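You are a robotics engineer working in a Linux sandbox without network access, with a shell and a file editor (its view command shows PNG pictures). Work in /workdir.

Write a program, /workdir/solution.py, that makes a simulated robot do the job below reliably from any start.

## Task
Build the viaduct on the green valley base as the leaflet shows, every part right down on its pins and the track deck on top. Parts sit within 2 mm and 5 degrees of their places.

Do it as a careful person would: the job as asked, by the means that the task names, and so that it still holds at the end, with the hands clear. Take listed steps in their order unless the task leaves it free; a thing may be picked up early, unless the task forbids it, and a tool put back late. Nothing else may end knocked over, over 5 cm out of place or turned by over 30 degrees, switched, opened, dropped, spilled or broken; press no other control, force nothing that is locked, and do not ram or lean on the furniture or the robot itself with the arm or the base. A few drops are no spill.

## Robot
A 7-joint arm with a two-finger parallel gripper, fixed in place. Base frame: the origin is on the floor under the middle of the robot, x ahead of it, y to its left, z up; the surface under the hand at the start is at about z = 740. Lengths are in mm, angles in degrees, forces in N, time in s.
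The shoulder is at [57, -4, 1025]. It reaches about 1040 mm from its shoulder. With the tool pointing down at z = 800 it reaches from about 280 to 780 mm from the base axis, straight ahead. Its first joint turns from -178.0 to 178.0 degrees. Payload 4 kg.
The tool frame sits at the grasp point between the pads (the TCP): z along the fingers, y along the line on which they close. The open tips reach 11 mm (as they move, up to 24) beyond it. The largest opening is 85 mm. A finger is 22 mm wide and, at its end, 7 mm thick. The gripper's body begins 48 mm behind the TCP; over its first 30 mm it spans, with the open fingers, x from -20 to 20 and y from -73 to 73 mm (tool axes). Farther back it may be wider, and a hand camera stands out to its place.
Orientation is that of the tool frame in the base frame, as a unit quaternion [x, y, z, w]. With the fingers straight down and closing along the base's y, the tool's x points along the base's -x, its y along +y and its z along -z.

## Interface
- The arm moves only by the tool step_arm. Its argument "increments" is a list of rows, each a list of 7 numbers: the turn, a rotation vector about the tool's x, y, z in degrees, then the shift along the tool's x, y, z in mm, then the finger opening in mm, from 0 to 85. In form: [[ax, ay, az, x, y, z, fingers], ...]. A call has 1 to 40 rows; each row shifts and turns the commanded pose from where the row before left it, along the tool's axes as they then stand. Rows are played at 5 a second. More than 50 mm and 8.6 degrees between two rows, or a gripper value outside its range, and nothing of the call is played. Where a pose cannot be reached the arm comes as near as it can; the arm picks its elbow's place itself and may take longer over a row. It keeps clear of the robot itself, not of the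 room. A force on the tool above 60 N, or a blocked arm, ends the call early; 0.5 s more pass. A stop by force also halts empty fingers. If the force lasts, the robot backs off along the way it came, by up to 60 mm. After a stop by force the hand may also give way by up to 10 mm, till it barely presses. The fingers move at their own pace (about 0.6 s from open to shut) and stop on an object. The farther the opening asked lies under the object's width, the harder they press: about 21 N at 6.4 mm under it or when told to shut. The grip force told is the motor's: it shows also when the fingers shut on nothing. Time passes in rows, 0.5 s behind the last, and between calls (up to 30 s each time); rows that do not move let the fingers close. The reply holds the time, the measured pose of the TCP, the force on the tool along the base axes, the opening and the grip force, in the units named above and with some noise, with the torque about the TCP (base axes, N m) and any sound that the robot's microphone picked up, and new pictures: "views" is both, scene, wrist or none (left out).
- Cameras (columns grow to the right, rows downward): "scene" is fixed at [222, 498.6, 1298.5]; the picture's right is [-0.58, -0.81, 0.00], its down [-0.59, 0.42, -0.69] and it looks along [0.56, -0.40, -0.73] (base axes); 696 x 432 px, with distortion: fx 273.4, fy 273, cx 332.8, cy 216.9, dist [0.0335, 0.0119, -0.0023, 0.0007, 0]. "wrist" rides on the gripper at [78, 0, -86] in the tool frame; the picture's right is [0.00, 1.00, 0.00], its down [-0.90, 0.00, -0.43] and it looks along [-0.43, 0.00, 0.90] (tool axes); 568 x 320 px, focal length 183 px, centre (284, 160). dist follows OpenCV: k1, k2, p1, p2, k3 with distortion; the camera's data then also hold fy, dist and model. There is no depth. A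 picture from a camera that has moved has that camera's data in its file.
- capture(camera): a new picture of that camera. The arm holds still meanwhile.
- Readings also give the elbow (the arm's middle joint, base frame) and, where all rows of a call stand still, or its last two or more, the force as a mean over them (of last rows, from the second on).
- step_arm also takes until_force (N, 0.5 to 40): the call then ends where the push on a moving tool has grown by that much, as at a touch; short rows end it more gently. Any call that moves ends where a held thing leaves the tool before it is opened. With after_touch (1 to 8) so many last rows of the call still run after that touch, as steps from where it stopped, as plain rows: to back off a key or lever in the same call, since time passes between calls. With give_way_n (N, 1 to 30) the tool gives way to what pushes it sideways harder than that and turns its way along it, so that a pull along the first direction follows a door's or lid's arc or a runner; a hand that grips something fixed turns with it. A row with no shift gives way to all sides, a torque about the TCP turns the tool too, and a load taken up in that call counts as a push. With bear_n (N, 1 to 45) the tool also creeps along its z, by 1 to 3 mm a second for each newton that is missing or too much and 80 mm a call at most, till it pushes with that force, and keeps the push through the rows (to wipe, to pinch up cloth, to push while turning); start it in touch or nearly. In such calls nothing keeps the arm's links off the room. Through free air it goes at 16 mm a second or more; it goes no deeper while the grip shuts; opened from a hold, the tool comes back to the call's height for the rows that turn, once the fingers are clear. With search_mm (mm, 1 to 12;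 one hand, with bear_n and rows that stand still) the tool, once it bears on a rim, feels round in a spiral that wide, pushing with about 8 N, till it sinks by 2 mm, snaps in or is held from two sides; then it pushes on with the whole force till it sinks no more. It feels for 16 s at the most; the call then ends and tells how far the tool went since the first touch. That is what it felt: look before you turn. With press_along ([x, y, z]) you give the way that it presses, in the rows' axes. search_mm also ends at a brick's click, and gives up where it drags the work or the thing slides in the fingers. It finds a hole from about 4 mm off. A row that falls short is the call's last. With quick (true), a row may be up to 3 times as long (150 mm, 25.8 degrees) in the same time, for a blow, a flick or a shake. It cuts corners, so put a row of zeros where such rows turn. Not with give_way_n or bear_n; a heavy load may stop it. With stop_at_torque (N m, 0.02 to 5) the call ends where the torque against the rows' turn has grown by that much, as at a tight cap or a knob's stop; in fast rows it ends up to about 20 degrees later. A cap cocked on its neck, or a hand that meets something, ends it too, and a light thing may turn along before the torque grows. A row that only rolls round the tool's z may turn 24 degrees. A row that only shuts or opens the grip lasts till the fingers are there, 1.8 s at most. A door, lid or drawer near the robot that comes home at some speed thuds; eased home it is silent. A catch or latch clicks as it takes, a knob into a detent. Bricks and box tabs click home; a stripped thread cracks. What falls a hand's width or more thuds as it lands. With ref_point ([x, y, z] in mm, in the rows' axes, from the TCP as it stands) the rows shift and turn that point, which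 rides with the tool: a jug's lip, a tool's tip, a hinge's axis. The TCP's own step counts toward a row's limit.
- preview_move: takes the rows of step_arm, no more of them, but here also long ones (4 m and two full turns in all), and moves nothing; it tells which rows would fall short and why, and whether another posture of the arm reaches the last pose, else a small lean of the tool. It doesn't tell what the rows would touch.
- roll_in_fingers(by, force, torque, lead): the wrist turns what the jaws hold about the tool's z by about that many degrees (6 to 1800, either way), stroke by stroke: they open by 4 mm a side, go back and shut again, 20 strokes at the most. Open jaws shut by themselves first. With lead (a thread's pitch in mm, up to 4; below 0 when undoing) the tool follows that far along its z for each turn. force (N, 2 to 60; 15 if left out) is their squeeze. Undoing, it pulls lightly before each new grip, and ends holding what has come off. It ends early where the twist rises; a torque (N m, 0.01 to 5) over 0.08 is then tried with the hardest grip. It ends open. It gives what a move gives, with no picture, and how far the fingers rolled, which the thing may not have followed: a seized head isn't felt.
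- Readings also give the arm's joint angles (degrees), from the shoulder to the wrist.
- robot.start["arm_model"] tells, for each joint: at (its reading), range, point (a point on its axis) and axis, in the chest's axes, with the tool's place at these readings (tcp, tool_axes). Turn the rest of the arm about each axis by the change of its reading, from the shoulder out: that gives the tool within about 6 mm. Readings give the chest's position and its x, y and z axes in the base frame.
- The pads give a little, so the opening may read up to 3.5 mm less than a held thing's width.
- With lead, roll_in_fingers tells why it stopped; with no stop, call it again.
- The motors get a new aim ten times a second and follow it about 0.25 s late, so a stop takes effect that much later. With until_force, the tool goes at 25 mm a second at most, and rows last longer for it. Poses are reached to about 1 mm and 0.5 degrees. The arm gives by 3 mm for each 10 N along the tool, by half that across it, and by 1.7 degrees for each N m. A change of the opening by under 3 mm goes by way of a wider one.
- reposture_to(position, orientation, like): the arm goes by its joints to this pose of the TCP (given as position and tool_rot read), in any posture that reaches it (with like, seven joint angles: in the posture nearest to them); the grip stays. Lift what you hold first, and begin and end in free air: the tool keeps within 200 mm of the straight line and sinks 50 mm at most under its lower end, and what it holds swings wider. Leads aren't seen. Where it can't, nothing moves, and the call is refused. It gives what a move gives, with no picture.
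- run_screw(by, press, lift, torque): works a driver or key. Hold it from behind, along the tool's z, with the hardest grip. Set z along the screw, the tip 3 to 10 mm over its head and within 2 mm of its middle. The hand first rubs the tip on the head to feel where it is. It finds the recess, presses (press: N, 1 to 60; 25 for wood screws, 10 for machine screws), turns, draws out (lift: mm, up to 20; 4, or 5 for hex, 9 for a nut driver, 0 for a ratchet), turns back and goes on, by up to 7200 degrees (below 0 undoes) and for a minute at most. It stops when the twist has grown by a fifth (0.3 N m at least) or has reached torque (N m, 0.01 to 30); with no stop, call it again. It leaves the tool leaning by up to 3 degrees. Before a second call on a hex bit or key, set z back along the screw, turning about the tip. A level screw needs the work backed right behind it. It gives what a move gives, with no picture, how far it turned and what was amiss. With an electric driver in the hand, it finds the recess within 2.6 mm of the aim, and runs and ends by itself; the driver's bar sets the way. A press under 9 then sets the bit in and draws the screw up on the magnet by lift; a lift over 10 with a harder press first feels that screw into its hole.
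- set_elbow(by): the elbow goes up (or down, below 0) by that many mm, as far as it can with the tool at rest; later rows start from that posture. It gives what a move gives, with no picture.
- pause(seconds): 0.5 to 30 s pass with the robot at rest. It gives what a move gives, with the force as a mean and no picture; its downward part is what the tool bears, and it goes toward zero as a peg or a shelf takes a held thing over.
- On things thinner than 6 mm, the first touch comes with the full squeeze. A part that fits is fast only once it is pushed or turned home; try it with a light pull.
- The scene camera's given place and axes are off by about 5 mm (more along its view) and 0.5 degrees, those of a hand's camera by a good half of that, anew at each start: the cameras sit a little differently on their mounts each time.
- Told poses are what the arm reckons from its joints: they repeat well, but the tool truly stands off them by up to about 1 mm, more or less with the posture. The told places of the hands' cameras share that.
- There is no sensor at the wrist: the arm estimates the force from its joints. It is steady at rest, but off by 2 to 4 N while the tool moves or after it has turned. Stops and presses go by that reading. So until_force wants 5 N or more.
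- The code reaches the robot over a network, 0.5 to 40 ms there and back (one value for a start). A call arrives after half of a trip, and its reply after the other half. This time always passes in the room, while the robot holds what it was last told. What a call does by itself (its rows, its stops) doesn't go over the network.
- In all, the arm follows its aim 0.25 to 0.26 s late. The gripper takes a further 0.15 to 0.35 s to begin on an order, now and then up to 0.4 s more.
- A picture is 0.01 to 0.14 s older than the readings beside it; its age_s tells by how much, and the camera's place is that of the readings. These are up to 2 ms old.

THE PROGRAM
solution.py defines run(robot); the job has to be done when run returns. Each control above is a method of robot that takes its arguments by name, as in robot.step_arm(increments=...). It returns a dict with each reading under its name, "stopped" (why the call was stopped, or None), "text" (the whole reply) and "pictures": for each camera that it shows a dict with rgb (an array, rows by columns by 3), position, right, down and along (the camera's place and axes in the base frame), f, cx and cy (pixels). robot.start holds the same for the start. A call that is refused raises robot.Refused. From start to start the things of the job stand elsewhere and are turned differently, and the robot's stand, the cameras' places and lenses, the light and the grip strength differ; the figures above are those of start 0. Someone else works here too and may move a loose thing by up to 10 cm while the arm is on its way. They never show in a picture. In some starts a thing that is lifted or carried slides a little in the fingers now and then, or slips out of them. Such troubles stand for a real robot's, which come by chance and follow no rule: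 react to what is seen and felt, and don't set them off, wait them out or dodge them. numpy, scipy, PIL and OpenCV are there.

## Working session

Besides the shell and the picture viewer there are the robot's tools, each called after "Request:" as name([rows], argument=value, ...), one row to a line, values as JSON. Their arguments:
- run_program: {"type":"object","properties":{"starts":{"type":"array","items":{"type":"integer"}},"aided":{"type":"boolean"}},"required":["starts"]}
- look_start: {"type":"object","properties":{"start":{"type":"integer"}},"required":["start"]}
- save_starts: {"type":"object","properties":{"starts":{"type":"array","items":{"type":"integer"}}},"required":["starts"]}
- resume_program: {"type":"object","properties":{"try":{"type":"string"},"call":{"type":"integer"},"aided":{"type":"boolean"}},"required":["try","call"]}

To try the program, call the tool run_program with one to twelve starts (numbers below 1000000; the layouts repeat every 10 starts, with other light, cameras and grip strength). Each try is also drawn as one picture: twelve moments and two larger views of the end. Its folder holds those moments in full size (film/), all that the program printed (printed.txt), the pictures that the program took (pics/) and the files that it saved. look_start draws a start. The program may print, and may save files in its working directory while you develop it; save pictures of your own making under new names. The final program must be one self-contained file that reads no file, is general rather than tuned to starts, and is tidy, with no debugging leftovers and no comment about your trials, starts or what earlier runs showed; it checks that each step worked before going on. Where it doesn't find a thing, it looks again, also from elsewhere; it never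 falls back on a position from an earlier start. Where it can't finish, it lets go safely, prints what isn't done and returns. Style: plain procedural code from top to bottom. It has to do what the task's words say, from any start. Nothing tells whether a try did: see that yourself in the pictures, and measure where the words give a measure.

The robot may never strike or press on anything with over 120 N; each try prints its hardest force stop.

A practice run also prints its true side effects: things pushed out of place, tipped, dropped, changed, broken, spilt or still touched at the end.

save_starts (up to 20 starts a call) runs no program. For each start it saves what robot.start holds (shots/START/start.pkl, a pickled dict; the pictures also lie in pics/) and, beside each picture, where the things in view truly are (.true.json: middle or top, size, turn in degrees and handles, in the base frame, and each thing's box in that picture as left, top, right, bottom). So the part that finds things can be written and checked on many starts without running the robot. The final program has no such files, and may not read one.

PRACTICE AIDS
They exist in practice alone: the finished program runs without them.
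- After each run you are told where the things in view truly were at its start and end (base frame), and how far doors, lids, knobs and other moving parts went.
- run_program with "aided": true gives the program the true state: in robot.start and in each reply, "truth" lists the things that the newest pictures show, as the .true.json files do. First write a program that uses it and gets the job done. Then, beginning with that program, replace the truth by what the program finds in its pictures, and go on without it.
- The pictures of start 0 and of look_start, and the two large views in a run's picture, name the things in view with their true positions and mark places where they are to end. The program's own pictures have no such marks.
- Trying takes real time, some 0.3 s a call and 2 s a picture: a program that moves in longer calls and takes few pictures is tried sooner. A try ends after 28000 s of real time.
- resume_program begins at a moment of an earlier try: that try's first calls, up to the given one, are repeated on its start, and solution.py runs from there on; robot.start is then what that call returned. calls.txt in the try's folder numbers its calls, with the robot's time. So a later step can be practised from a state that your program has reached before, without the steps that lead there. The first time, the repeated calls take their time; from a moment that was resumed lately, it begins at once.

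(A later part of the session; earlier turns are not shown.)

```bash
cd /workdir && ls && ls src dev runs && cat build.sh && wc -l src/*.py && cat src/s1_shapes.py
```

```text
__pycache__
build.sh
dev
pics
runs
shots
solution.py
src
start0
tmp
dev:
cal0.py
col0.py
explib.py
fit0.py
fitb.py
geo.py
hand0.py
m0.py
mont.py
sol.py
t1.py
t2.py
wrap.py

runs:
002_start1
003_start0
004_start0
005_start0
006_start7
007_start0
007_start1
007_start19
007_start2
007_start3
007_start4
007_start5
007_start6
007_start7
007_start8

src:
s1_shapes.py
s2_arm.py
s3_move.py
s4_camera.py
s6_survey.py
s9_run.py
cd /workdir; cat src/s*.py > dev/sol.py
if [ "$1" = final ]; then cp dev/sol.py solution.py; else cat dev/sol.py dev/wrap.py $1 > solution.py; fi
python3 -m py_compile solution.py
  251 src/s1_shapes.py
   89 src/s2_arm.py
  189 src/s3_move.py
  220 src/s4_camera.py
  107 src/s6_survey.py
   16 src/s9_run.py
  872 total
"""Builds the viaduct on the valley base, in the order of the leaflet.

The hand camera is calibrated on the grain of the table. The base and the parts are found by
fitting their known shapes to pictures. Each part is looked at closely, picked up, measured in the
fingers, lowered on its pins by feel and checked. Lengths are in mm and angles in degrees; a pose is
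a 4 x 4 matrix in the robot's base frame.
"""
import itertools

import cv2
import numpy as np
from scipy import ndimage
from scipy.optimize import least_squares
from scipy.spatial import ConvexHull
from scipy.spatial.transform import Rotation


# ---------------------------------------------------------------- poses

UP = np.array([0.0, 0.0, 1.0])


def pose(position=(0, 0, 0), turn=(0, 0, 0)):
    """The pose with that position and rotation vector."""
    result = np.eye(4)
    result[:3, :3] = cv2.Rodrigues(np.radians(np.array(turn, float)))[0]
    result[:3, 3] = position
    return result


def flat_pose(x, y, z, yaw=0.0):
    return pose((x, y, z), (0, 0, yaw))


def inverse(frame):
    return np.linalg.inv(frame)


def moved(frame, points):
    return np.asarray(points) @ frame[:3, :3].T + frame[:3, 3]


def raised(frame, height):
    return pose((0, 0, height)) @ frame


def turned_about(frame, point, turn):
    return pose(point, turn) @ pose(-np.asarray(point)) @ frame


def turn_of(frame):
    return Rotation.from_matrix(frame[:3, :3]).as_rotvec(degrees=True)


def heading(vector):
    return np.degrees(np.arctan2(vector[1], vector[0]))


def length(vector):
    return np.linalg.norm(vector, axis=-1)


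def unit(vector):
    return vector / np.maximum(length(vector), 1e-9)[..., None]


def angle_between(a, b):
    return np.degrees(np.arccos(np.clip(unit(a) @ unit(b), -1, 1)))


def lattice(*axes):
    """All combinations of the values along the axes, one to a row."""
    return np.stack(np.meshgrid(*axes, indexing="ij"), -1).reshape(-1, len(axes)).astype(float)


def around(span, step):
    """Values from -span to span, with zero among them, at most a step apart."""
    return np.linspace(-span, span, 2 * int(np.ceil(span / step)) + 1)


# ---------------------------------------------------------------- shapes

def solid(corners, is_pin=False):
    """A convex body: its corners and its outward face planes."""
    corners = np.array(corners, float)
    planes = ConvexHull(corners).equations
    first = np.unique(planes.round(4) + 0.0, axis=0, return_index=True)[1]
    return {"corners": corners, "planes": planes[first], "is_pin": is_pin}


def block(xs, ys, zs):
    return solid(list(itertools.product(xs, ys, zs)))


def pin(x, y, z, radius, height):
    rings = ((radius, 0), (radius, height - radius * 0.9), (1.0, height))
    angles = np.arange(8) * np.pi / 4
    return solid([(x + r * np.cos(a), y + r * np.sin(a), z + h) for r, h in rings for a in angles],
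                 is_pin=True)


def depth_outside(body, points):
    """For each point, how far it lies outside the body's planes (below 0: inside)."""
    return (points @ body["planes"][:, :3].T + body["planes"][:, 3]).max(-1)


def inside_any(bodies, points):
    result = np.zeros(len(points), bool)
    for body in bodies:
        result |= depth_outside(body, points) < 0
    return result


def edge_pieces(bodies, piece_length):
    """The edges in short pieces: rows of middle, half vector, both face normals and a pin flag."""
    pieces = []
    for body in bodies:
        corners, planes = body["corners"], body["planes"]
        others = [other for other in bodies if other is not body]
        on_face = np.abs(corners @ planes[:, :3].T + planes[:, 3]) < 1e-3
        for i, j in itertools.combinations(range(len(planes)), 2):
            ends = corners[on_face[:, i] & on_face[:, j]]
            if len(ends) < 2:
                continue
            count = int(np.ceil(length(ends[1] - ends[0]) / piece_length))
            half = (ends[1] - ends[0]) / count / 2
            a, b = planes[i, :3], planes[j, :3]
            beside = 0.1 * unit(np.array([b - 2 * a, a - 2 * b, a + b]))
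            for k in range(count):
                middle = ends[0] + half * (2 * k + 1)
                filled = inside_any(others, middle + beside)
                is_seam = (filled[0] or filled[1]) and not filled[2]
                if not is_seam:
                    pieces.append([*middle, *half, *a, *b, body["is_pin"]])
    return np.array(pieces)


def skin_points(bodies, spacing):
    """Points that cover the faces of the bodies, corners and edges included."""
    points = []
    for body in bodies:
        for a, b, c in body["corners"][ConvexHull(body["corners"]).simplices]:
            count = int(np.ceil(max(length(a - b), length(b - c), length(c - a)) / spacing))
            steps = lattice(range(count + 1), range(count + 1))
            steps = steps[steps.sum(1) <= count] / count
            points.append(a + steps @ [b - a, c - a])
    points = np.concatenate(points)
    first = np.unique(np.round(points / (0.7 * spacing)), axis=0, return_index=True)[1]
    return np.concatenate([points[first]] + [body["corners"] for body in bodies])


def shape(bodies, colour, grip_axes=(), piece_length=7.0):
    """A part of the kit. Its origin is the middle of its underside; x runs along the viaduct."""
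    bulk = np.concatenate([body["corners"] for body in bodies if not body["is_pin"]])
    corners = np.concatenate([body["corners"] for body in bodies])
    return {"bodies": bodies, "colour": colour, "grip_axes": grip_axes, "corners": corners,
            "size": np.ptp(bulk, axis=0), "middle": (bulk.min(0) + bulk.max(0)) / 2,
            "edges": edge_pieces(bodies, piece_length), "skin": skin_points(bodies, piece_length)}


def pin_pair(x, z):
    return [pin(x, y, z, 2.5, 8.2) for y in (-9, 9)]


def pier_shape(height):
    return shape([block((-9, 9), (-16, 16), (0, height))] + pin_pair(0, height), "stone", (0, 1))


def channel(half_length, outer, inner, bottom, floor, top):
    xs = (-half_length, half_length)
    return [block(xs, (-outer, outer), (bottom, floor)),
            block(xs, (inner, outer), (floor, top)), block(xs, (-outer, -inner), (floor, top))]


FOOTING_OUTLINE = ((-13, -19), (0, -28), (13, -19), (13, 19), (0, 28), (-13, 19))
VALLEY_X = (-216, -167, -110, -70, -42, 42, 70, 110, 167, 216)
VALLEY_Z = (60, 60, 36, 36, 12, 12, 24, 24, 60, 60)
VALLEY_HALF_WIDTH = 48
RIVER_HALF_WIDTH = 42


def valley_shape():
    slices = [solid([(VALLEY_X[k], y, z) for k in (i, i + 1) for z in (0, VALLEY_Z[k])
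                     for y in (-VALLEY_HALF_WIDTH, VALLEY_HALF_WIDTH)])
              for i in range(len(VALLEY_X) - 1)]
    pins = [body for x in (-192, -90, 0, 90, 192)
            for body in pin_pair(x, np.interp(x, VALLEY_X, VALLEY_Z))]
    valley = shape(slices + pins, "green", piece_length=10.0)
    banks = [[x, y, min(VALLEY_Z), 0, 4, 0, *UP, *UP, 0]
             for x in (-RIVER_HALF_WIDTH, RIVER_HALF_WIDTH) for y in range(-44, 45, 8)]
    valley["edges"] = np.concatenate([valley["edges"], banks])
    return valley


SHAPES = {
    "base": valley_shape(),
    "abutment": shape([block((-20, 20), (-19, 19), (0, 40)), block((-9.4, 20), (-19, 19), (40, 59)),
                       pin(-16, 0, 40, 2, 5)], "stone", (0, 1)),
    "footing": shape([solid([(x, y, z) for x, y in FOOTING_OUTLINE for z in (0, 14)])]
                     + pin_pair(0, 14), "grey", (0,)),
    "short pier": pier_shape(38),
    "medium pier": pier_shape(50),
    "tall pier": pier_shape(62),
    "cap": shape([block((-12, 12), (-19, 19), (0, 12)), pin(-6, 0, 12, 2, 5), pin(6, 0, 12, 2, 5)],
                 "grey", (0, 1)),
    "girder": shape(channel(44.4, 11.6, 8.55, 0, 6, 16), "red", (1,)),
    "deck": shape(channel(179.8, 14.6, 12.6, 7, 10, 17) + [block((-179.8, 179.8), (-8, 8), (0, 7))],
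                  "track", (1,), piece_length=12.0),
}

# The leaflet: each part with its place on the base (x, z, yaw), in building order.
LEAFLET = [
    ("abutment", -190, 60, 180), ("abutment", 190, 60, 0),
    ("footing", -90, 36, 0), ("footing", 0, 12, 0), ("footing", 90, 24, 0),
    ("short pier", -90, 50, 0), ("tall pier", 0, 26, 0), ("medium pier", 90, 38, 0),
    ("cap", -90, 88, 0), ("cap", 0, 88, 0), ("cap", 90, 88, 0),
    ("girder", -135, 100, 0), ("girder", -45, 100, 0), ("girder", 45, 100, 0),
    ("girder", 135, 100, 0),
    ("deck", 0, 109, 0),
]


def tip_reach(opening):
    """How far the finger tips stand beyond the TCP; the fingers swing on links."""
    return np.sqrt(57.15 ** 2 - (opening / 2 - 4.9) ** 2) - 32.0


def hand_bodies(opening):
    """The two fingers and the rest of the hand, as convex bodies in the tool frame."""
    tip, y = tip_reach(opening), opening / 2

    def pair(half_width, *outline):
        return [solid([(x, side * b, z) for x in (-half_width, half_width) for b, z in outline])
                for side in (-1, 1)]

    fingers = pair(11, (y, tip), (y + 7.5, tip), (y + 12.5, tip - 8), (y + 14, tip - 38),
                   (y, tip - 38))
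    rest = pair(19.5, (y, tip - 45), (y + 14, tip - 45), (22, -92), (5, -92), (5, -82))
    rest += pair(14, (y, tip - 37), (y + 30, tip - 38), (69 + y / 9, -48 - y / 1.5), (60, -96),
                 (25, -100))
    angles = np.arange(12) * np.pi / 6
    rest += [block((-18, 18), (-30, 30), (-100, -53)),
             solid([(r * np.cos(a), r * np.sin(a), z) for a in angles
                    for r, z in ((39, -95), (42, -330))]),
             block((-56, -28), (-20, 20), (-132, -85)),
             solid([(x, b, z) for x, z in ((92, -82), (103, -108), (64, -95), (38, -135))
                    for b in (-22, 22)]),
             block((30, 80), (-47, 47), (-170, -138))]
    return fingers, rest
```

```bash
cd /workdir && cat src/s2_arm.py src/s3_move.py
```

```text
# ---------------------------------------------------------------- the arm's joints

SHOULDER = np.array([60.0, 0.0, 1025.0])
UPPER_ARM, FOREARM, HAND_LENGTH = 420.8, 314.4, 309.5
JOINT_LIMITS = np.array([175, 126, 175, 145, 175, 117, 175])
FULL_REACH = 728.0
SWIVELS = np.radians(np.arange(-60, 61, 10))


def tool_pose(position, camera_side, tilt):
    """The hand with its camera toward a heading; a tilt above 0 swings the fingers that way too."""
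    return pose(position, (0, 0, camera_side)) @ pose(turn=(0, -tilt, 0)) @ pose(turn=(180, 0, 0))


def wrist_of(tool):
    return tool[:3, 3] - HAND_LENGTH * tool[:3, 2]


def arm_at(joints):
    """The tool's pose and the elbow's place at these joint angles."""
    q = joints
    elbow = (pose(SHOULDER, (0, 0, q[0])) @ pose(turn=(0, q[1], 0))
             @ pose((0, 0, UPPER_ARM), (0, 0, -q[2])))
    tool = (elbow @ pose(turn=(0, q[3], 0)) @ pose((0, 0, FOREARM), (0, 0, -q[4]))
            @ pose(turn=(0, q[5], 0)) @ pose((0, 0, HAND_LENGTH), (0, 0, 180 - q[6])))
    return tool, elbow[:3, 3]


def postures(tool):
    """Joint angles and elbow places that give this pose, one for each swivel of the elbow."""
    line = wrist_of(tool) - SHOULDER
    span = length(line)
    if not 200 < span < UPPER_ARM + FOREARM:
        return np.zeros((0, 7)), np.zeros((0, 3))
    ahead = line / span
    side = unit(np.cross(UP, ahead))
    along = (span ** 2 + UPPER_ARM ** 2 - FOREARM ** 2) / (2 * span)
    out = np.outer(np.cos(SWIVELS), np.cross(ahead, side)) + np.outer(np.sin(SWIVELS), side)
    upper = (along * ahead + np.sqrt(UPPER_ARM ** 2 - along ** 2) * out) / UPPER_ARM
    fore = (line - UPPER_ARM * upper) / FOREARM
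    hand = np.broadcast_to(tool[:3, 2], fore.shape)
    shoulder_axis, elbow_axis = unit(np.cross(UP, upper)), unit(np.cross(upper, fore))
    wrist_axis = unit(np.cross(fore, hand))

    def roll(a, b, axis):
        return np.arctan2((np.cross(a, b) * axis).sum(-1), (a * b).sum(-1))

    joints = [np.stack([np.arctan2(upper[:, 1], upper[:, 0]), np.arccos(upper[:, 2]),
                        -roll(shoulder_axis, elbow_axis, upper), roll(upper, fore, elbow_axis),
                        -roll(elbow_axis, flip * wrist_axis, fore),
                        roll(fore, hand, flip * wrist_axis),
                        -roll(flip * wrist_axis, -tool[:3, 1], hand)], 1) for flip in (1, -1)]
    return np.degrees(np.concatenate(joints)), np.tile(SHOULDER + UPPER_ARM * upper, (2, 1))


def best_posture(job, tool):
    """The easiest joint angles for a pose and their strain, or None where there are none."""
    joints, elbows = postures(tool)
    if length(wrist_of(tool) - SHOULDER) > FULL_REACH + 1 or not len(joints):
        return None
    room = (JOINT_LIMITS - np.abs(joints)).min(1)
    from_wall = wall_distance(job, elbows)
    strain = (np.tile(SWIVELS, 2) ** 2 + (np.maximum(30 - room, 0) / 25) ** 2
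              + 2 * (np.maximum(22 - np.abs(joints[:, 5]), 0) / 15) ** 2
              + (joints[:, 4] / 140) ** 2 + 0.3 * (joints[:, 5] < 0)
              + (np.maximum(12 - joints[:, 1], 0) / 12) ** 2
              + (np.maximum(150 - from_wall, 0) / 50) ** 2)
    strain[(room < 7) | (from_wall < 90) | (np.abs(joints[:, 0]) > 120)] = np.inf
    best = strain.argmin()
    return (joints[best], strain[best]) if np.isfinite(strain[best]) else None


def leaned_into_reach(tool, pivot):
    """The pose, leaned about a point as little as brings it into reach, and that lean."""
    axis = unit(np.cross(wrist_of(tool) - pivot, SHOULDER - pivot))
    far, arm = length(SHOULDER - pivot), length(wrist_of(tool) - pivot)
    widest = np.arccos(np.clip((far ** 2 + arm ** 2 - FULL_REACH ** 2) / (2 * far * arm), -1, 1))
    lean = max(angle_between(wrist_of(tool) - pivot, SHOULDER - pivot) - np.degrees(widest), 0.0)
    return turned_about(tool, pivot, lean * axis), lean


def wall_distance(job, points):
    """How far each point is from the nearest wall or leaflet."""
    distance = np.full(len(points), 1000.0)
    for plane in job["walls"]:
        distance = np.minimum(distance, points @ plane[:3] + plane[3])
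    return distance


# ---------------------------------------------------------------- obstacles

FAR = 25.0


def bodies_at(bodies, frame):
    back = inverse(frame)
    return [{"corners": moved(frame, body["corners"]), "planes": body["planes"] @ back,
             "is_pin": body["is_pin"]} for body in bodies]


def known_things(job):
    return ([job["base"]] if job["base"] else []) + job["built"] + job["loose"]


def obstacles(job, without=None):
    """All that stands on the table as convex bodies, packed for clearance()."""
    bodies = list(job["clutter"])
    for thing in known_things(job):
        if thing is not without:
            boxed = [block(*zip(b["corners"].min(0), b["corners"].max(0))) if b["is_pin"] else b
                     for b in SHAPES[thing["kind"]]["bodies"]]
            bodies += bodies_at(boxed, thing["pose"])
    return {"low": np.array([body["corners"].min(0) for body in bodies]) - FAR,
            "high": np.array([body["corners"].max(0) for body in bodies]) + FAR,
            "planes": np.array([np.resize(body["planes"], (8, 4)) for body in bodies])}


def clearance(things, points):
    """The least distance of the points from the obstacles, up to FAR."""
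    least = FAR
    near = ((things["low"] < points.max(0)) & (things["high"] > points.min(0))).all(1)
    for planes, high in zip(things["planes"][near], things["high"][near]):
        low_points = points[points[:, 2] < high[2]]
        least = min(least, (planes[:, :3] @ low_points.T + planes[:, 3:]).max(0).min())
    return least


def hand_points(job, opening):
    """Points on the fingers and on the rest of the hand, in the tool frame."""
    key = int(round(opening))
    if key not in job["hand points"]:
        fingers, rest = hand_bodies(key)
        job["hand points"][key] = skin_points(fingers, 5), skin_points(rest, 13)
    return job["hand points"][key]


def hand_room(job, things, tool, opening):
    """The room round the hand; its bulky upper part is given a wider berth than the fingers."""
    fingers, rest = (moved(tool, points) for points in hand_points(job, opening))
    return min(clearance(things, fingers), clearance(things, rest) - 3,
               wall_distance(job, fingers).min() - 3, wall_distance(job, rest).min() - 6,
               rest[:, 2].min() - job["table"] - 5)


# ---------------------------------------------------------------- moving

def take_in(job, reply):
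    """Keeps the readings of a reply."""
    job["reply"] = reply
    job["tool"] = pose(reply["position"],
                       Rotation.from_quat(reply["tool_rot"]).as_rotvec(degrees=True))
    job["opening"] = float(np.clip(reply["gripper_width"], 0, 85))
    return reply


def slide(job, goal, step=30.0, **options):
    """Moves the tool straight to a pose and tells whether it got there."""
    start = job["tool"]
    shift, turn = goal[:3, 3] - start[:3, 3], turn_of(inverse(start) @ goal)
    count = int(np.clip(np.ceil(max(length(shift) / step, length(turn) / 5)), 1, 40))
    rows = [[*turn / count, *shift @ (start @ pose(turn=turn * k / count))[:3, :3] / count,
             job["grip"]] for k in range(count)]
    reply = take_in(job, job["robot"].step_arm(increments=np.array(rows).tolist(), **options))
    return not reply["stopped"] and length(job["tool"][:3, 3] - goal[:3, 3]) < 3


def settle_at(job, goal):
    """Takes out the small error that is left after a move."""
    for _ in range(3):
        error = inverse(job["tool"]) @ goal
        if length(error[:3, 3]) < 0.3 and length(turn_of(error)) < 0.25:
            break
        slide(job, goal)


def set_grip(job, opening):
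    job["grip"] = float(opening)
    take_in(job, job["robot"].step_arm(increments=[[0, 0, 0, 0, 0, 0, job["grip"]]] * 2))


def tip_of(tool):
    return moved(tool, (0, 0, 20))


def hover(tool, height):
    above = raised(tool, height)
    return leaned_into_reach(above, tip_of(above))[0]


def nearest_posture(tool, like):
    joints = postures(tool)[0]
    joints = joints[(np.abs(joints) < JOINT_LIMITS - 2).all(1)]
    return joints[length(joints - like).argmin()] if len(joints) else None


def room_at(job, things, tool):
    """The room round the hand and what it holds."""
    room = hand_room(job, things, tool, job["opening"])
    if job["held"]:
        part = moved(tool @ job["in hand"], SHAPES[job["held"]["kind"]]["skin"])
        room = min(room, clearance(things, part), wall_distance(job, part).min(),
                   part[:, 2].min() - job["table"])
    return min(room, tip_of(tool)[2] - job["table"] - 10)


def swing_is_free(job, things, start, end):
    """Whether the arm can go by its joints from one posture to the other."""
    ends = [arm_at(start)[0], arm_at(end)[0]]
    a, b = (tool[:3, 3] for tool in ends)
    needed = np.clip(min(room_at(job, things, tool) for tool in ends) - 1, 6, 14)
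    count = int(max(length(b - a) / 12, np.abs(end - start).max() / 5)) + 3
    for share in np.linspace(0, 1, count):
        tool, elbow = arm_at(start + share * (end - start))
        strays = length(tool[:3, 3] - a - share * (b - a)) > 150 or tool[2, 3] < min(a[2], b[2]) - 30
        if strays or wall_distance(job, elbow[None])[0] < 80 or room_at(job, things, tool) < needed:
            return False
    return True


def off_the_walls(job, tool):
    """The pose, shifted level until the hand has room to swing."""
    points = moved(tool, hand_points(job, job["opening"])[1])
    for plane in job["walls"]:
        lack = max(30 - (points @ plane[:3] + plane[3]).min(), 0)
        tool = pose(lack * unit(plane[:3] * (1, 1, 0))) @ tool
    return tool


def routes(job, goal, joints):
    """Ways to a pose, the lowest first: where to rise to, the swings' stops and where to sink from."""
    now = np.array(job["reply"]["joint angles"])
    ahead = heading(job["middle"] - SHOULDER[:2])
    for detour in (False, True):
        for level in job["table"] + np.array([0, 90, 120, 150, 180, 210, 250]):
            above = [hover(tool, max(level - tool[2, 3], 0)) for tool in (job["tool"], goal)]
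            first, last = (off_the_walls(job, tool) for tool in above)
            stops = [(first, nearest_posture(first, now)), (last, nearest_posture(last, joints))]
            for end in (first, last) if detour else ():
                side = np.clip(heading(moved(flat_pose(0, 0, 0, -ahead), end[:3, 0])), -155, 155)
                middle = tool_pose([*job["middle"], max(first[2, 3], last[2, 3])], ahead + side, 0)
                stops.insert(-1, (middle, (best_posture(job, middle) or [None])[0]))
            if all(angles is not None for _, angles in stops):
                yield above[0], stops, above[1]


def slide_through(job, poses):
    """Slides along the poses in turn and tells whether nothing stopped the arm."""
    for tool in poses:
        if length(tool[:3, 3] - job["tool"][:3, 3]) > 2:
            slide(job, tool)
            if job["reply"]["stopped"]:
                return False
    return True


def swing(job, tool, joints):
    try:
        reply = job["robot"].reposture_to(
            position=tool[:3, 3].tolist(), like=joints.tolist(),
            orientation=Rotation.from_matrix(tool[:3, :3]).as_quat().tolist())
    except job["robot"].Refused:
        return False
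    return not take_in(job, reply)["stopped"]


def travel(job, goal):
    """Takes the tool over all obstacles to a pose in free air and tells whether it got there."""
    found = best_posture(job, goal)
    things = obstacles(job, job["held"])
    for rise_to, stops, sink_from in routes(job, goal, found[0]) if found else ():
        if all(swing_is_free(job, things, a[1], b[1]) for a, b in zip(stops, stops[1:])):
            return (slide_through(job, [rise_to, stops[0][0]])
                    and all(swing(job, *stop) for stop in stops[1:])
                    and slide_through(job, [sink_from, goal])
                    and length(job["tool"][:3, 3] - goal[:3, 3]) < 4)
    return False
```

```bash
cd /workdir && cat src/s4_camera.py src/s6_survey.py src/s9_run.py dev/wrap.py
```

```text
# ---------------------------------------------------------------- pictures

CAMERA_MOUNT = pose((78, 0, -85.8), (0, -25.5, 0)) @ pose(turn=(0, 0, 90))


def project(view, points):
    """Pixel places of points; those behind the camera land far outside the picture."""
    local = (points - view["camera"][:3, 3]) @ view["camera"][:3, :3]
    return local[..., :2] / np.maximum(local[..., 2:], 1e-3) * view["focal"] + view["centre"]


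def rays(view, pixels):
    flat = (pixels - view["centre"]) / view["focal"]
    return flat @ view["camera"][:3, :2].T + view["camera"][:3, 2]


def on_level(view, pixels, z):
    """Where the pixels' rays meet a level plane."""
    eye, way = view["camera"][:3, 3], rays(view, pixels)
    return eye + way * (z - eye[2]) / np.minimum(way[..., 2:], -1e-3)


def look_up(image, pixels, outside=0):
    """The image's values at the nearest pixels."""
    u, v = np.moveaxis(np.rint(np.clip(pixels, -9, 9999)).astype(int), -1, 0)
    within = (u >= 0) & (v >= 0) & (u < image.shape[1]) & (v < image.shape[0])
    return np.where(within, image[v * within, u * within], outside)


def from_above(view, image, points, outside=0.0):
    """The image as it falls on a two-dimensional grid of points."""
    pixels = np.clip(project(view, points), -9, 9999).astype(np.float32)
    return cv2.remap(image.astype(np.float32), pixels, None, cv2.INTER_LINEAR, borderValue=outside)


def outline_mask(view, bodies, frame, margin=0):
    """The pixels that the bodies cover, widened by a margin."""
    mask = np.zeros(view["rgb"].shape[:2], np.uint8)
    for body in bodies:
        corners = moved(frame, body["corners"])
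        depth = (corners - view["camera"][:3, 3]) @ view["camera"][:3, 2] - 8
        cuts = [corners[i] + (corners[j] - corners[i]) * depth[i] / (depth[i] - depth[j])
                for i in np.flatnonzero(depth > 0) for j in np.flatnonzero(depth <= 0)]
        if (depth > 0).any():
            pixels = project(view, np.array([*corners[depth > 0], *cuts]))
            cv2.fillConvexPoly(mask, cv2.convexHull(np.rint(pixels).astype(np.int32)), 1)
    return cv2.dilate(mask, np.ones((2 * margin + 1,) * 2, np.uint8)) > 0


def ramp(values, zero, one):
    return np.clip((values - zero) / (one - zero), 0, 1)


def tones(rgb):
    """Lightness, redness and yellowness, all logarithmic: light and colour cast only shift them."""
    red, green, blue = np.moveaxis(np.log(cv2.GaussianBlur(rgb, (0, 0), 0.8) + 2), -1, 0)
    return np.stack([(red + green + blue) / 3, red - green, green - blue], -1)


def wood_tone(view, tone, table):
    """The tone of the table top, which is the large yellowish area within the arm's reach."""
    pixels = lattice(range(0, tone.shape[1], 4), range(0, tone.shape[0], 4))
    places = on_level(view, pixels, table)
    u, v = pixels.astype(int).T
    samples = tone[v, u]
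    likely = (view["clear"][v, u] & (length(places[:, :2]) < 900) & (samples[:, 0] > 3.9)
              & (samples[:, 1] > -0.06) & (samples[:, 1] < 0.3))
    samples = samples[likely] if likely.sum() > 50 else samples
    yellow = np.percentile(samples[:, 2], 88)
    return np.median(samples[np.abs(samples[:, 2] - yellow + 0.03) < 0.08], 0)


def sort_colours(job, view, wood=None):
    """Gives each pixel its likeness, from 0 to 1, to each of the kit's colours."""
    tone = tones(view["rgb"])
    wood = wood_tone(view, tone, job["table"]) if wood is None else wood.copy()
    woody = view["clear"] & (length(tone[..., 1:] - wood[1:]) < 0.05)
    if woody.sum() > 2000:
        wood[0] = np.percentile(tone[woody, 0], 60)
    light, red, yellow = np.moveaxis(tone - wood, -1, 0)
    neutral = ramp(red, 0.25, 0.15) * ramp(red, -0.28, -0.18)
    dull = ramp(yellow + 0.11 * np.minimum(light + 0.1, 0), -0.065, -0.125)
    dark = ramp(light, -1.0, -1.3)
    colours = {"green": ramp(red, -0.10, -0.17) * ramp(yellow, 0.0, 0.12),
               "blue": ramp(red, -0.22, -0.35) * ramp(yellow, -0.12, -0.22),
               "red": ramp(red, 0.2, 0.36),
               "grey": neutral * ramp(yellow, -0.09, -0.15) * ramp(light, -1.2, -0.8),
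               "stone": neutral * np.maximum(dull, dark) * ramp(light, 0.12, -0.02)}
    colours["track"] = np.maximum(colours["red"], neutral * ramp(yellow, -0.08, -0.16))
    colours["thing"] = np.max([*colours.values(), dull, dark], axis=0)
    view.update(colours=colours, wood=wood, tone=tone - wood)


def aim_view(job, view):
    """Applies the hand camera's calibration to a view and masks the hand in it."""
    view["camera"] = view["told"] @ job["mount error"]
    view["tool"] = view["told"] @ inverse(CAMERA_MOUNT)
    fingers, rest = hand_bodies(view["opening"])
    margin = 2 if job["calibrated"] else 14
    view["clear"] = ~(outline_mask(view, fingers, view["tool"], margin)
                      | outline_mask(view, rest[:5], view["tool"], 2 * margin))


def make_view(job, reply, camera):
    picture = reply["pictures"][camera]
    axes = np.stack([picture[name] for name in ("right", "down", "along")], 1)
    told = pose(picture["position"], Rotation.from_matrix(axes).as_rotvec(degrees=True))
    rgb = np.asarray(picture["rgb"], np.float32)
    view = {"told": told, "camera": told, "opening": job["opening"], "rgb": rgb,
            "focal": np.array([picture["f"], picture.get("fy", picture["f"])]),
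            "centre": np.array([picture["cx"], picture["cy"]])}
    if "dist" in picture:
        lens = np.diag([*view["focal"], 1.0])
        lens[:2, 2] = view["centre"]
        view["rgb"] = cv2.undistort(rgb, lens, np.asarray(picture["dist"], float))
    view["clear"] = view["rgb"].max(-1) > 0
    if camera == "wrist":
        aim_view(job, view)
    sort_colours(job, view, job["wood"] if camera == "wrist" else None)
    return view


def snap(job, camera="wrist"):
    """Lets the arm come to rest and takes a picture."""
    reply = job["robot"].step_arm(increments=[[0, 0, 0, 0, 0, 0, job["grip"]]], views=camera)
    return make_view(job, take_in(job, reply), camera)


def vantage(target, camera_side, tilt, distance):
    """The tool pose that shows a point at that distance, clear of the fingers."""
    tool = tool_pose((0, 0, 0), camera_side, tilt)
    seen = moved(tool @ CAMERA_MOUNT, distance * unit(np.array([0, -0.15, 1])))
    return pose(target - seen) @ tool


def look_at(job, target, camera_side, tilt, distance):
    """Takes a picture of a point from as near the wished vantage as the arm can get."""
    things = obstacles(job, job["held"])
    changes = lattice(around(100, 20), around(40, 10), (0, 30, 60))
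    tried = 0
    for turn, nod, back in changes[np.argsort(length(changes / (30, 15, 40)), kind="stable")]:
        tool = vantage(target, camera_side + turn, tilt + nod, distance + back)
        found = best_posture(job, tool)
        if found and found[1] < 2.5 and room_at(job, things, tool) > 15:
            if travel(job, tool):
                return [snap(job)]
            tried += 1
            if tried == 3:
                break
    return []


# ---------------------------------------------------------------- calibration

def table_grid(job, xs, ys):
    """A grid of points on the table, laid out along the base."""
    grid = moved(job["front"], lattice(xs, ys, [0])).reshape(len(xs), len(ys), 3)
    grid[..., 2] = job["table"]
    return grid


def grain_matches(job, views):
    """Pixels that show the same spot of wood grain in two views, with their weights."""
    grid = table_grid(job, np.arange(-400, 401), np.arange(-520, 81))
    maps = []
    for view in views:
        flat = from_above(view, np.log(view["rgb"] @ np.float32([0.2, 0.4, 0.4]) + 4), grid)
        eye = view["camera"][:3, 3]
        usable = from_above(view, view["clear"] & (view["colours"]["thing"] < 0.7), grid) > 0.9
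        usable &= length(grid - eye) ** 2 / (eye[2] - job["table"]) < 620
        maps.append((cv2.GaussianBlur(flat, (0, 0), 1.2) - cv2.GaussianBlur(flat, (0, 0), 5),
                     cv2.erode(usable.astype(np.uint8), np.ones((55, 55)), borderValue=0)))
    matches = []
    for i, j in itertools.combinations(range(len(views)), 2):
        found = []
        for a, b in np.argwhere((maps[i][1] & maps[j][1])[30:-30:20, 30:-30:20]) * 20 + 30:
            fit = cv2.matchTemplate(maps[j][0][a - 30:a + 31, b - 30:b + 31],
                                    maps[i][0][a - 18:a + 19, b - 18:b + 19], cv2.TM_CCOEFF_NORMED)
            k, m = np.unravel_index(fit.argmax(), fit.shape)
            if fit[k, m] < 0.7 or min(k, m) == 0 or max(k, m) == 24:
                continue
            c = fit[k - 1:k + 2, m - 1:m + 2].astype(float)
            mixed = (c[2, 2] + c[0, 0] - c[0, 2] - c[2, 0]) / 4
            sharpness = -np.array([[c[2, 1] + c[0, 1] - 2 * c[1, 1], mixed],
                                   [mixed, c[1, 2] + c[1, 0] - 2 * c[1, 1]]])
            if np.linalg.eigvalsh(sharpness)[0] > 0.003:
                slope = np.array([c[2, 1] - c[0, 1], c[1, 2] - c[1, 0]]) / 2
                shift = np.linalg.solve(sharpness, slope) + (k - 12, m - 12)
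                axes = job["front"][:3, :2]
                found.append((project(views[i], grid[a, b]),
                              project(views[j], grid[a, b] + axes @ shift),
                              axes @ np.linalg.cholesky(sharpness / 0.15)))
        if found:
            matches.append((i, j, *(np.array(column) for column in zip(*found))))
    return matches


def calibrate(job, views):
    """Finds how the camera sits on its mount, and the table's height, so that all views agree."""
    values, table = np.zeros(7), job["table"]

    def mismatch(values, matches):
        error = pose(values[:3], values[3:6])
        aimed = [dict(view, camera=view["told"] @ error) for view in views]
        z = table + values[6]
        gaps = [np.einsum("ni,nij->nj", on_level(aimed[i], a, z) - on_level(aimed[j], b, z), w)
                for i, j, a, b, w in matches]
        return np.concatenate([gap.ravel() for gap in gaps] + [values / (9, 9, 9, 1, 1, 1, 9)])

    for tolerance in (1.0, 0.3, 0.25):
        matches = grain_matches(job, views)
        result = least_squares(mismatch, values, args=(matches,), loss="cauchy", f_scale=tolerance)
        values = result.x
        job.update({"mount error": pose(values[:3], values[3:6]), "table": table + values[6]})
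        job["calibrated"] = len(result.fun) > 200 and np.median(np.abs(result.fun)) < 0.5
        for view in views:
            aim_view(job, view)
    return job["calibrated"]


# ---------------------------------------------------------------- the base and the room

LEAFLET_LEAN = 22.0
# Where to look, in the base's axes, with the turn and the tilt of the hand.
SURVEY_STOPS = ((130, -360, -50, 5), (190, -180, -30, 25), (170, -20, 0, 25), (0, -30, 0, 45),
                (-190, -20, 0, 25), (-370, -60, 20, 20), (-350, -300, 70, 10), (-100, -400, 20, -5))


def base_likeness(views, z, guesses):
    """For each guess (x, y, yaw), how well grass and river lie where the base would have them."""
    top = lattice(around(200, 25), (-32, 0, 32), [0])
    rim = np.concatenate([lattice(around(200, 50), (-64, 64), [0]),
                          lattice((-232, 232), (-32, 0, 32), [0])])
    spots = np.concatenate([top, rim])
    turn = np.exp(1j * np.radians(guesses[:, 2:]))
    flat = turn * (spots[:, 0] + 1j * spots[:, 1]) + guesses[:, :1] + 1j * guesses[:, 1:2]
    heights = np.broadcast_to(z + np.interp(spots[:, 0], VALLEY_X, VALLEY_Z), flat.shape)
    points = np.stack([flat.real, flat.imag, heights], -1)
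    on_top = np.arange(len(spots)) < len(top)
    river = on_top & (np.abs(spots[:, 0]) < RIVER_HALF_WIDTH)
    total = np.zeros(len(guesses))
    for view in views:
        pixels = project(view, points)
        green, blue = (look_up(view["colours"][name] * view["clear"], pixels)
                       for name in ("green", "blue"))
        total += np.where(on_top, np.where(river, 2 * blue - green, green), -green - blue).sum(1)
    return total / len(top)


def spot_base(job, views):
    """Roughly places the base, by its colours. Its y axis points away from the robot."""
    guesses = lattice(np.arange(450, 900, 20), around(80, 2), around(40, 8))
    bearing = np.radians(guesses[:, 1])
    guesses = np.stack([guesses[:, 0] * np.cos(bearing), guesses[:, 0] * np.sin(bearing),
                        guesses[:, 1] + guesses[:, 2] - 90], 1)
    for span in (24, 6, 0):
        scores = base_likeness(views, job["table"], guesses)
        best = guesses[scores >= scores.max() - 1e-6]
        best = best[len(best) // 2]
        guesses = best + span * lattice(*[around(1, 0.2)] * 3) * (1, 1, 0.3)
    if scores.max() < 0.45:
        return False
    job["front"] = flat_pose(best[0], best[1], job["table"], best[2])
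    job["middle"] = moved(job["front"], (0, -240, 0))[:2]
    return True


def find_walls(job, views):
    """Takes the table's ends for walls, and what hides it behind the base for leaning leaflets."""
    xs, ys = np.arange(-640, 641, 2.0), np.arange(-440, 301, 2.0)
    grid = table_grid(job, xs, ys)
    bare, pale, seen = np.zeros((3, *grid.shape[:2]))
    for view in views:
        weight = from_above(view, view["clear"], grid) / length(grid - view["camera"][:3, 3]) ** 4
        bare += weight * (1 - from_above(view, view["colours"]["thing"], grid))
        pale += weight * from_above(view, view["colours"]["grey"], grid)
        seen += weight
    planes = []
    in_front = ys < 40
    known = (seen[:, in_front] > 0).sum(1)
    is_table = (bare > 0.5 * seen)[:, in_front].sum(1) > np.maximum(0.35 * known, 10)
    for side in (-1, 1):
        end = (side * xs)[is_table].max(initial=0.0)
        if ((side * xs > end) & (known > 60)).sum() > 20:
            planes.append([-side, 0, 0, end + 1])
    behind = ys > VALLEY_HALF_WIDTH + 15
    hidden = (pale > 0.5 * seen)[np.abs(xs) < 160][:, behind].mean(0) > 0.35
    foot = ys[behind][hidden.argmax()] - 2 if hidden.any() else ys[-1]
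    lean = np.radians(LEAFLET_LEAN)
    planes.append([0, -np.cos(lean), np.sin(lean), foot * np.cos(lean)])
    job["walls"] = np.array(planes) @ inverse(job["front"])


def seek_base(job):
    """Looks for the base in the first pictures and then, if need be, from above on all sides."""
    views = [make_view(job, job["reply"], camera) for camera in job["reply"]["pictures"]]
    for bearing in (0, -25, 25, None):
        if spot_base(job, views):
            find_walls(job, views)
            return True
        if bearing is not None:
            place = moved(flat_pose(0, 0, job["table"], bearing), (430, 0, 330))
            if travel(job, tool_pose(place, bearing, 35)):
                views += [snap(job), snap(job, "scene")]
    return False


def survey(job):
    """Pictures of the work area from all round: first by a turn of the wrist, then from afar."""
    away = heading(job["front"][:3, 1])
    first = np.sign(job["reply"]["joint angles"][6])
    views = []
    for turn in (135, 45, -45, -135):
        if travel(job, tool_pose([*job["middle"], job["table"] + 170], away + first * turn, 0)):
            views.append(snap(job))
    if not views:
        return views
    job["wood"] = np.median([view["wood"] for view in views], axis=0)
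    for view in views:
        sort_colours(job, view, job["wood"])
    spot_base(job, views)
    find_walls(job, views)
    for x, y, turn, tilt in SURVEY_STOPS:
        views += look_at(job, moved(job["front"], (x, y, 0)), away + turn, tilt, 270)
    return views


def new_job(robot):
    job = {"robot": robot, "table": 740.0, "mount error": np.eye(4), "calibrated": False,
           "wood": None, "walls": [], "base": None, "built": [], "loose": [], "held": None,
           "hand points": {}, "grip": 85.0, "middle": np.array([470.0, 0.0])}
    job["clutter"] = [block((-1500, 1500), (-1500, 1500), (0, job["table"] + 100))]
    take_in(job, robot.start)
    return job


def run(robot):
    job = new_job(robot)
    print(seek_base(job), job["front"][:3, 3], heading(job["front"][:3, 0]), job["walls"].round(2))
    set_grip(job, 0)
    views = survey(job)
    print(len(views), job["front"][:3, 3], heading(job["front"][:3, 0]), job["walls"].round(2))
    print(calibrate(job, views), job["mount error"][:3, 3], turn_of(job["mount error"]), job["table"])


# ======== development wrapper
import pickle as _pk, time as _time, traceback as _tb
_run = run
_LOG = []
_KNOWN = {'stopped','text','t','position','tool_rot','contact_force','torque','gripper_width','grip_force','joint angles','elbow','chest position','chest axes','truth','pictures','mean force',"joints allow a turn about the tool's z of"}
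class _Rec:
    def __init__(s, r): s.r = r; s.start = r.start; s.Refused = r.Refused; _LOG.append(('start', {}, r.start))
    def __getattr__(s, n):
        def f(**k):
            try: o = getattr(s.r, n)(**k)
            except s.r.Refused as e:
                _LOG.append((n, k, str(e))); print('#', len(_LOG) - 1, 'REFUSED', n, str(e)[:300]); raise
            _LOG.append((n, k, o))
            x = {a: b for a, b in o.items() if a not in _KNOWN}
            if x or (o.get('stopped') and 'as much as was asked' not in o['stopped']): print('#', len(_LOG) - 1, n, o.get('t'), o.get('stopped'), x)
            if n == 'reposture_to' and np.abs(np.array(o['joint angles']) - k['like']).max() > 15: print('#', len(_LOG) - 1, 'POSTURE', np.round(k['like']), o['joint angles'])
            return o
        return f
def run(robot):
    np.set_printoptions(precision=2, suppress=True, linewidth=200)
    t0 = _time.time(); c0 = _time.process_time()
    try: _run(_Rec(robot))
    except Exception: print(_tb.format_exc())
    _pk.dump(_LOG, open('log.pkl', 'wb'))
    print('real', round(_time.time() - t0), 'cpu', round(_time.process_time() - c0), 'pics', sum(1 for l in _LOG if isinstance(l[2], dict) and l[2].get('pictures')))
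    print(' ' * 3000)
```

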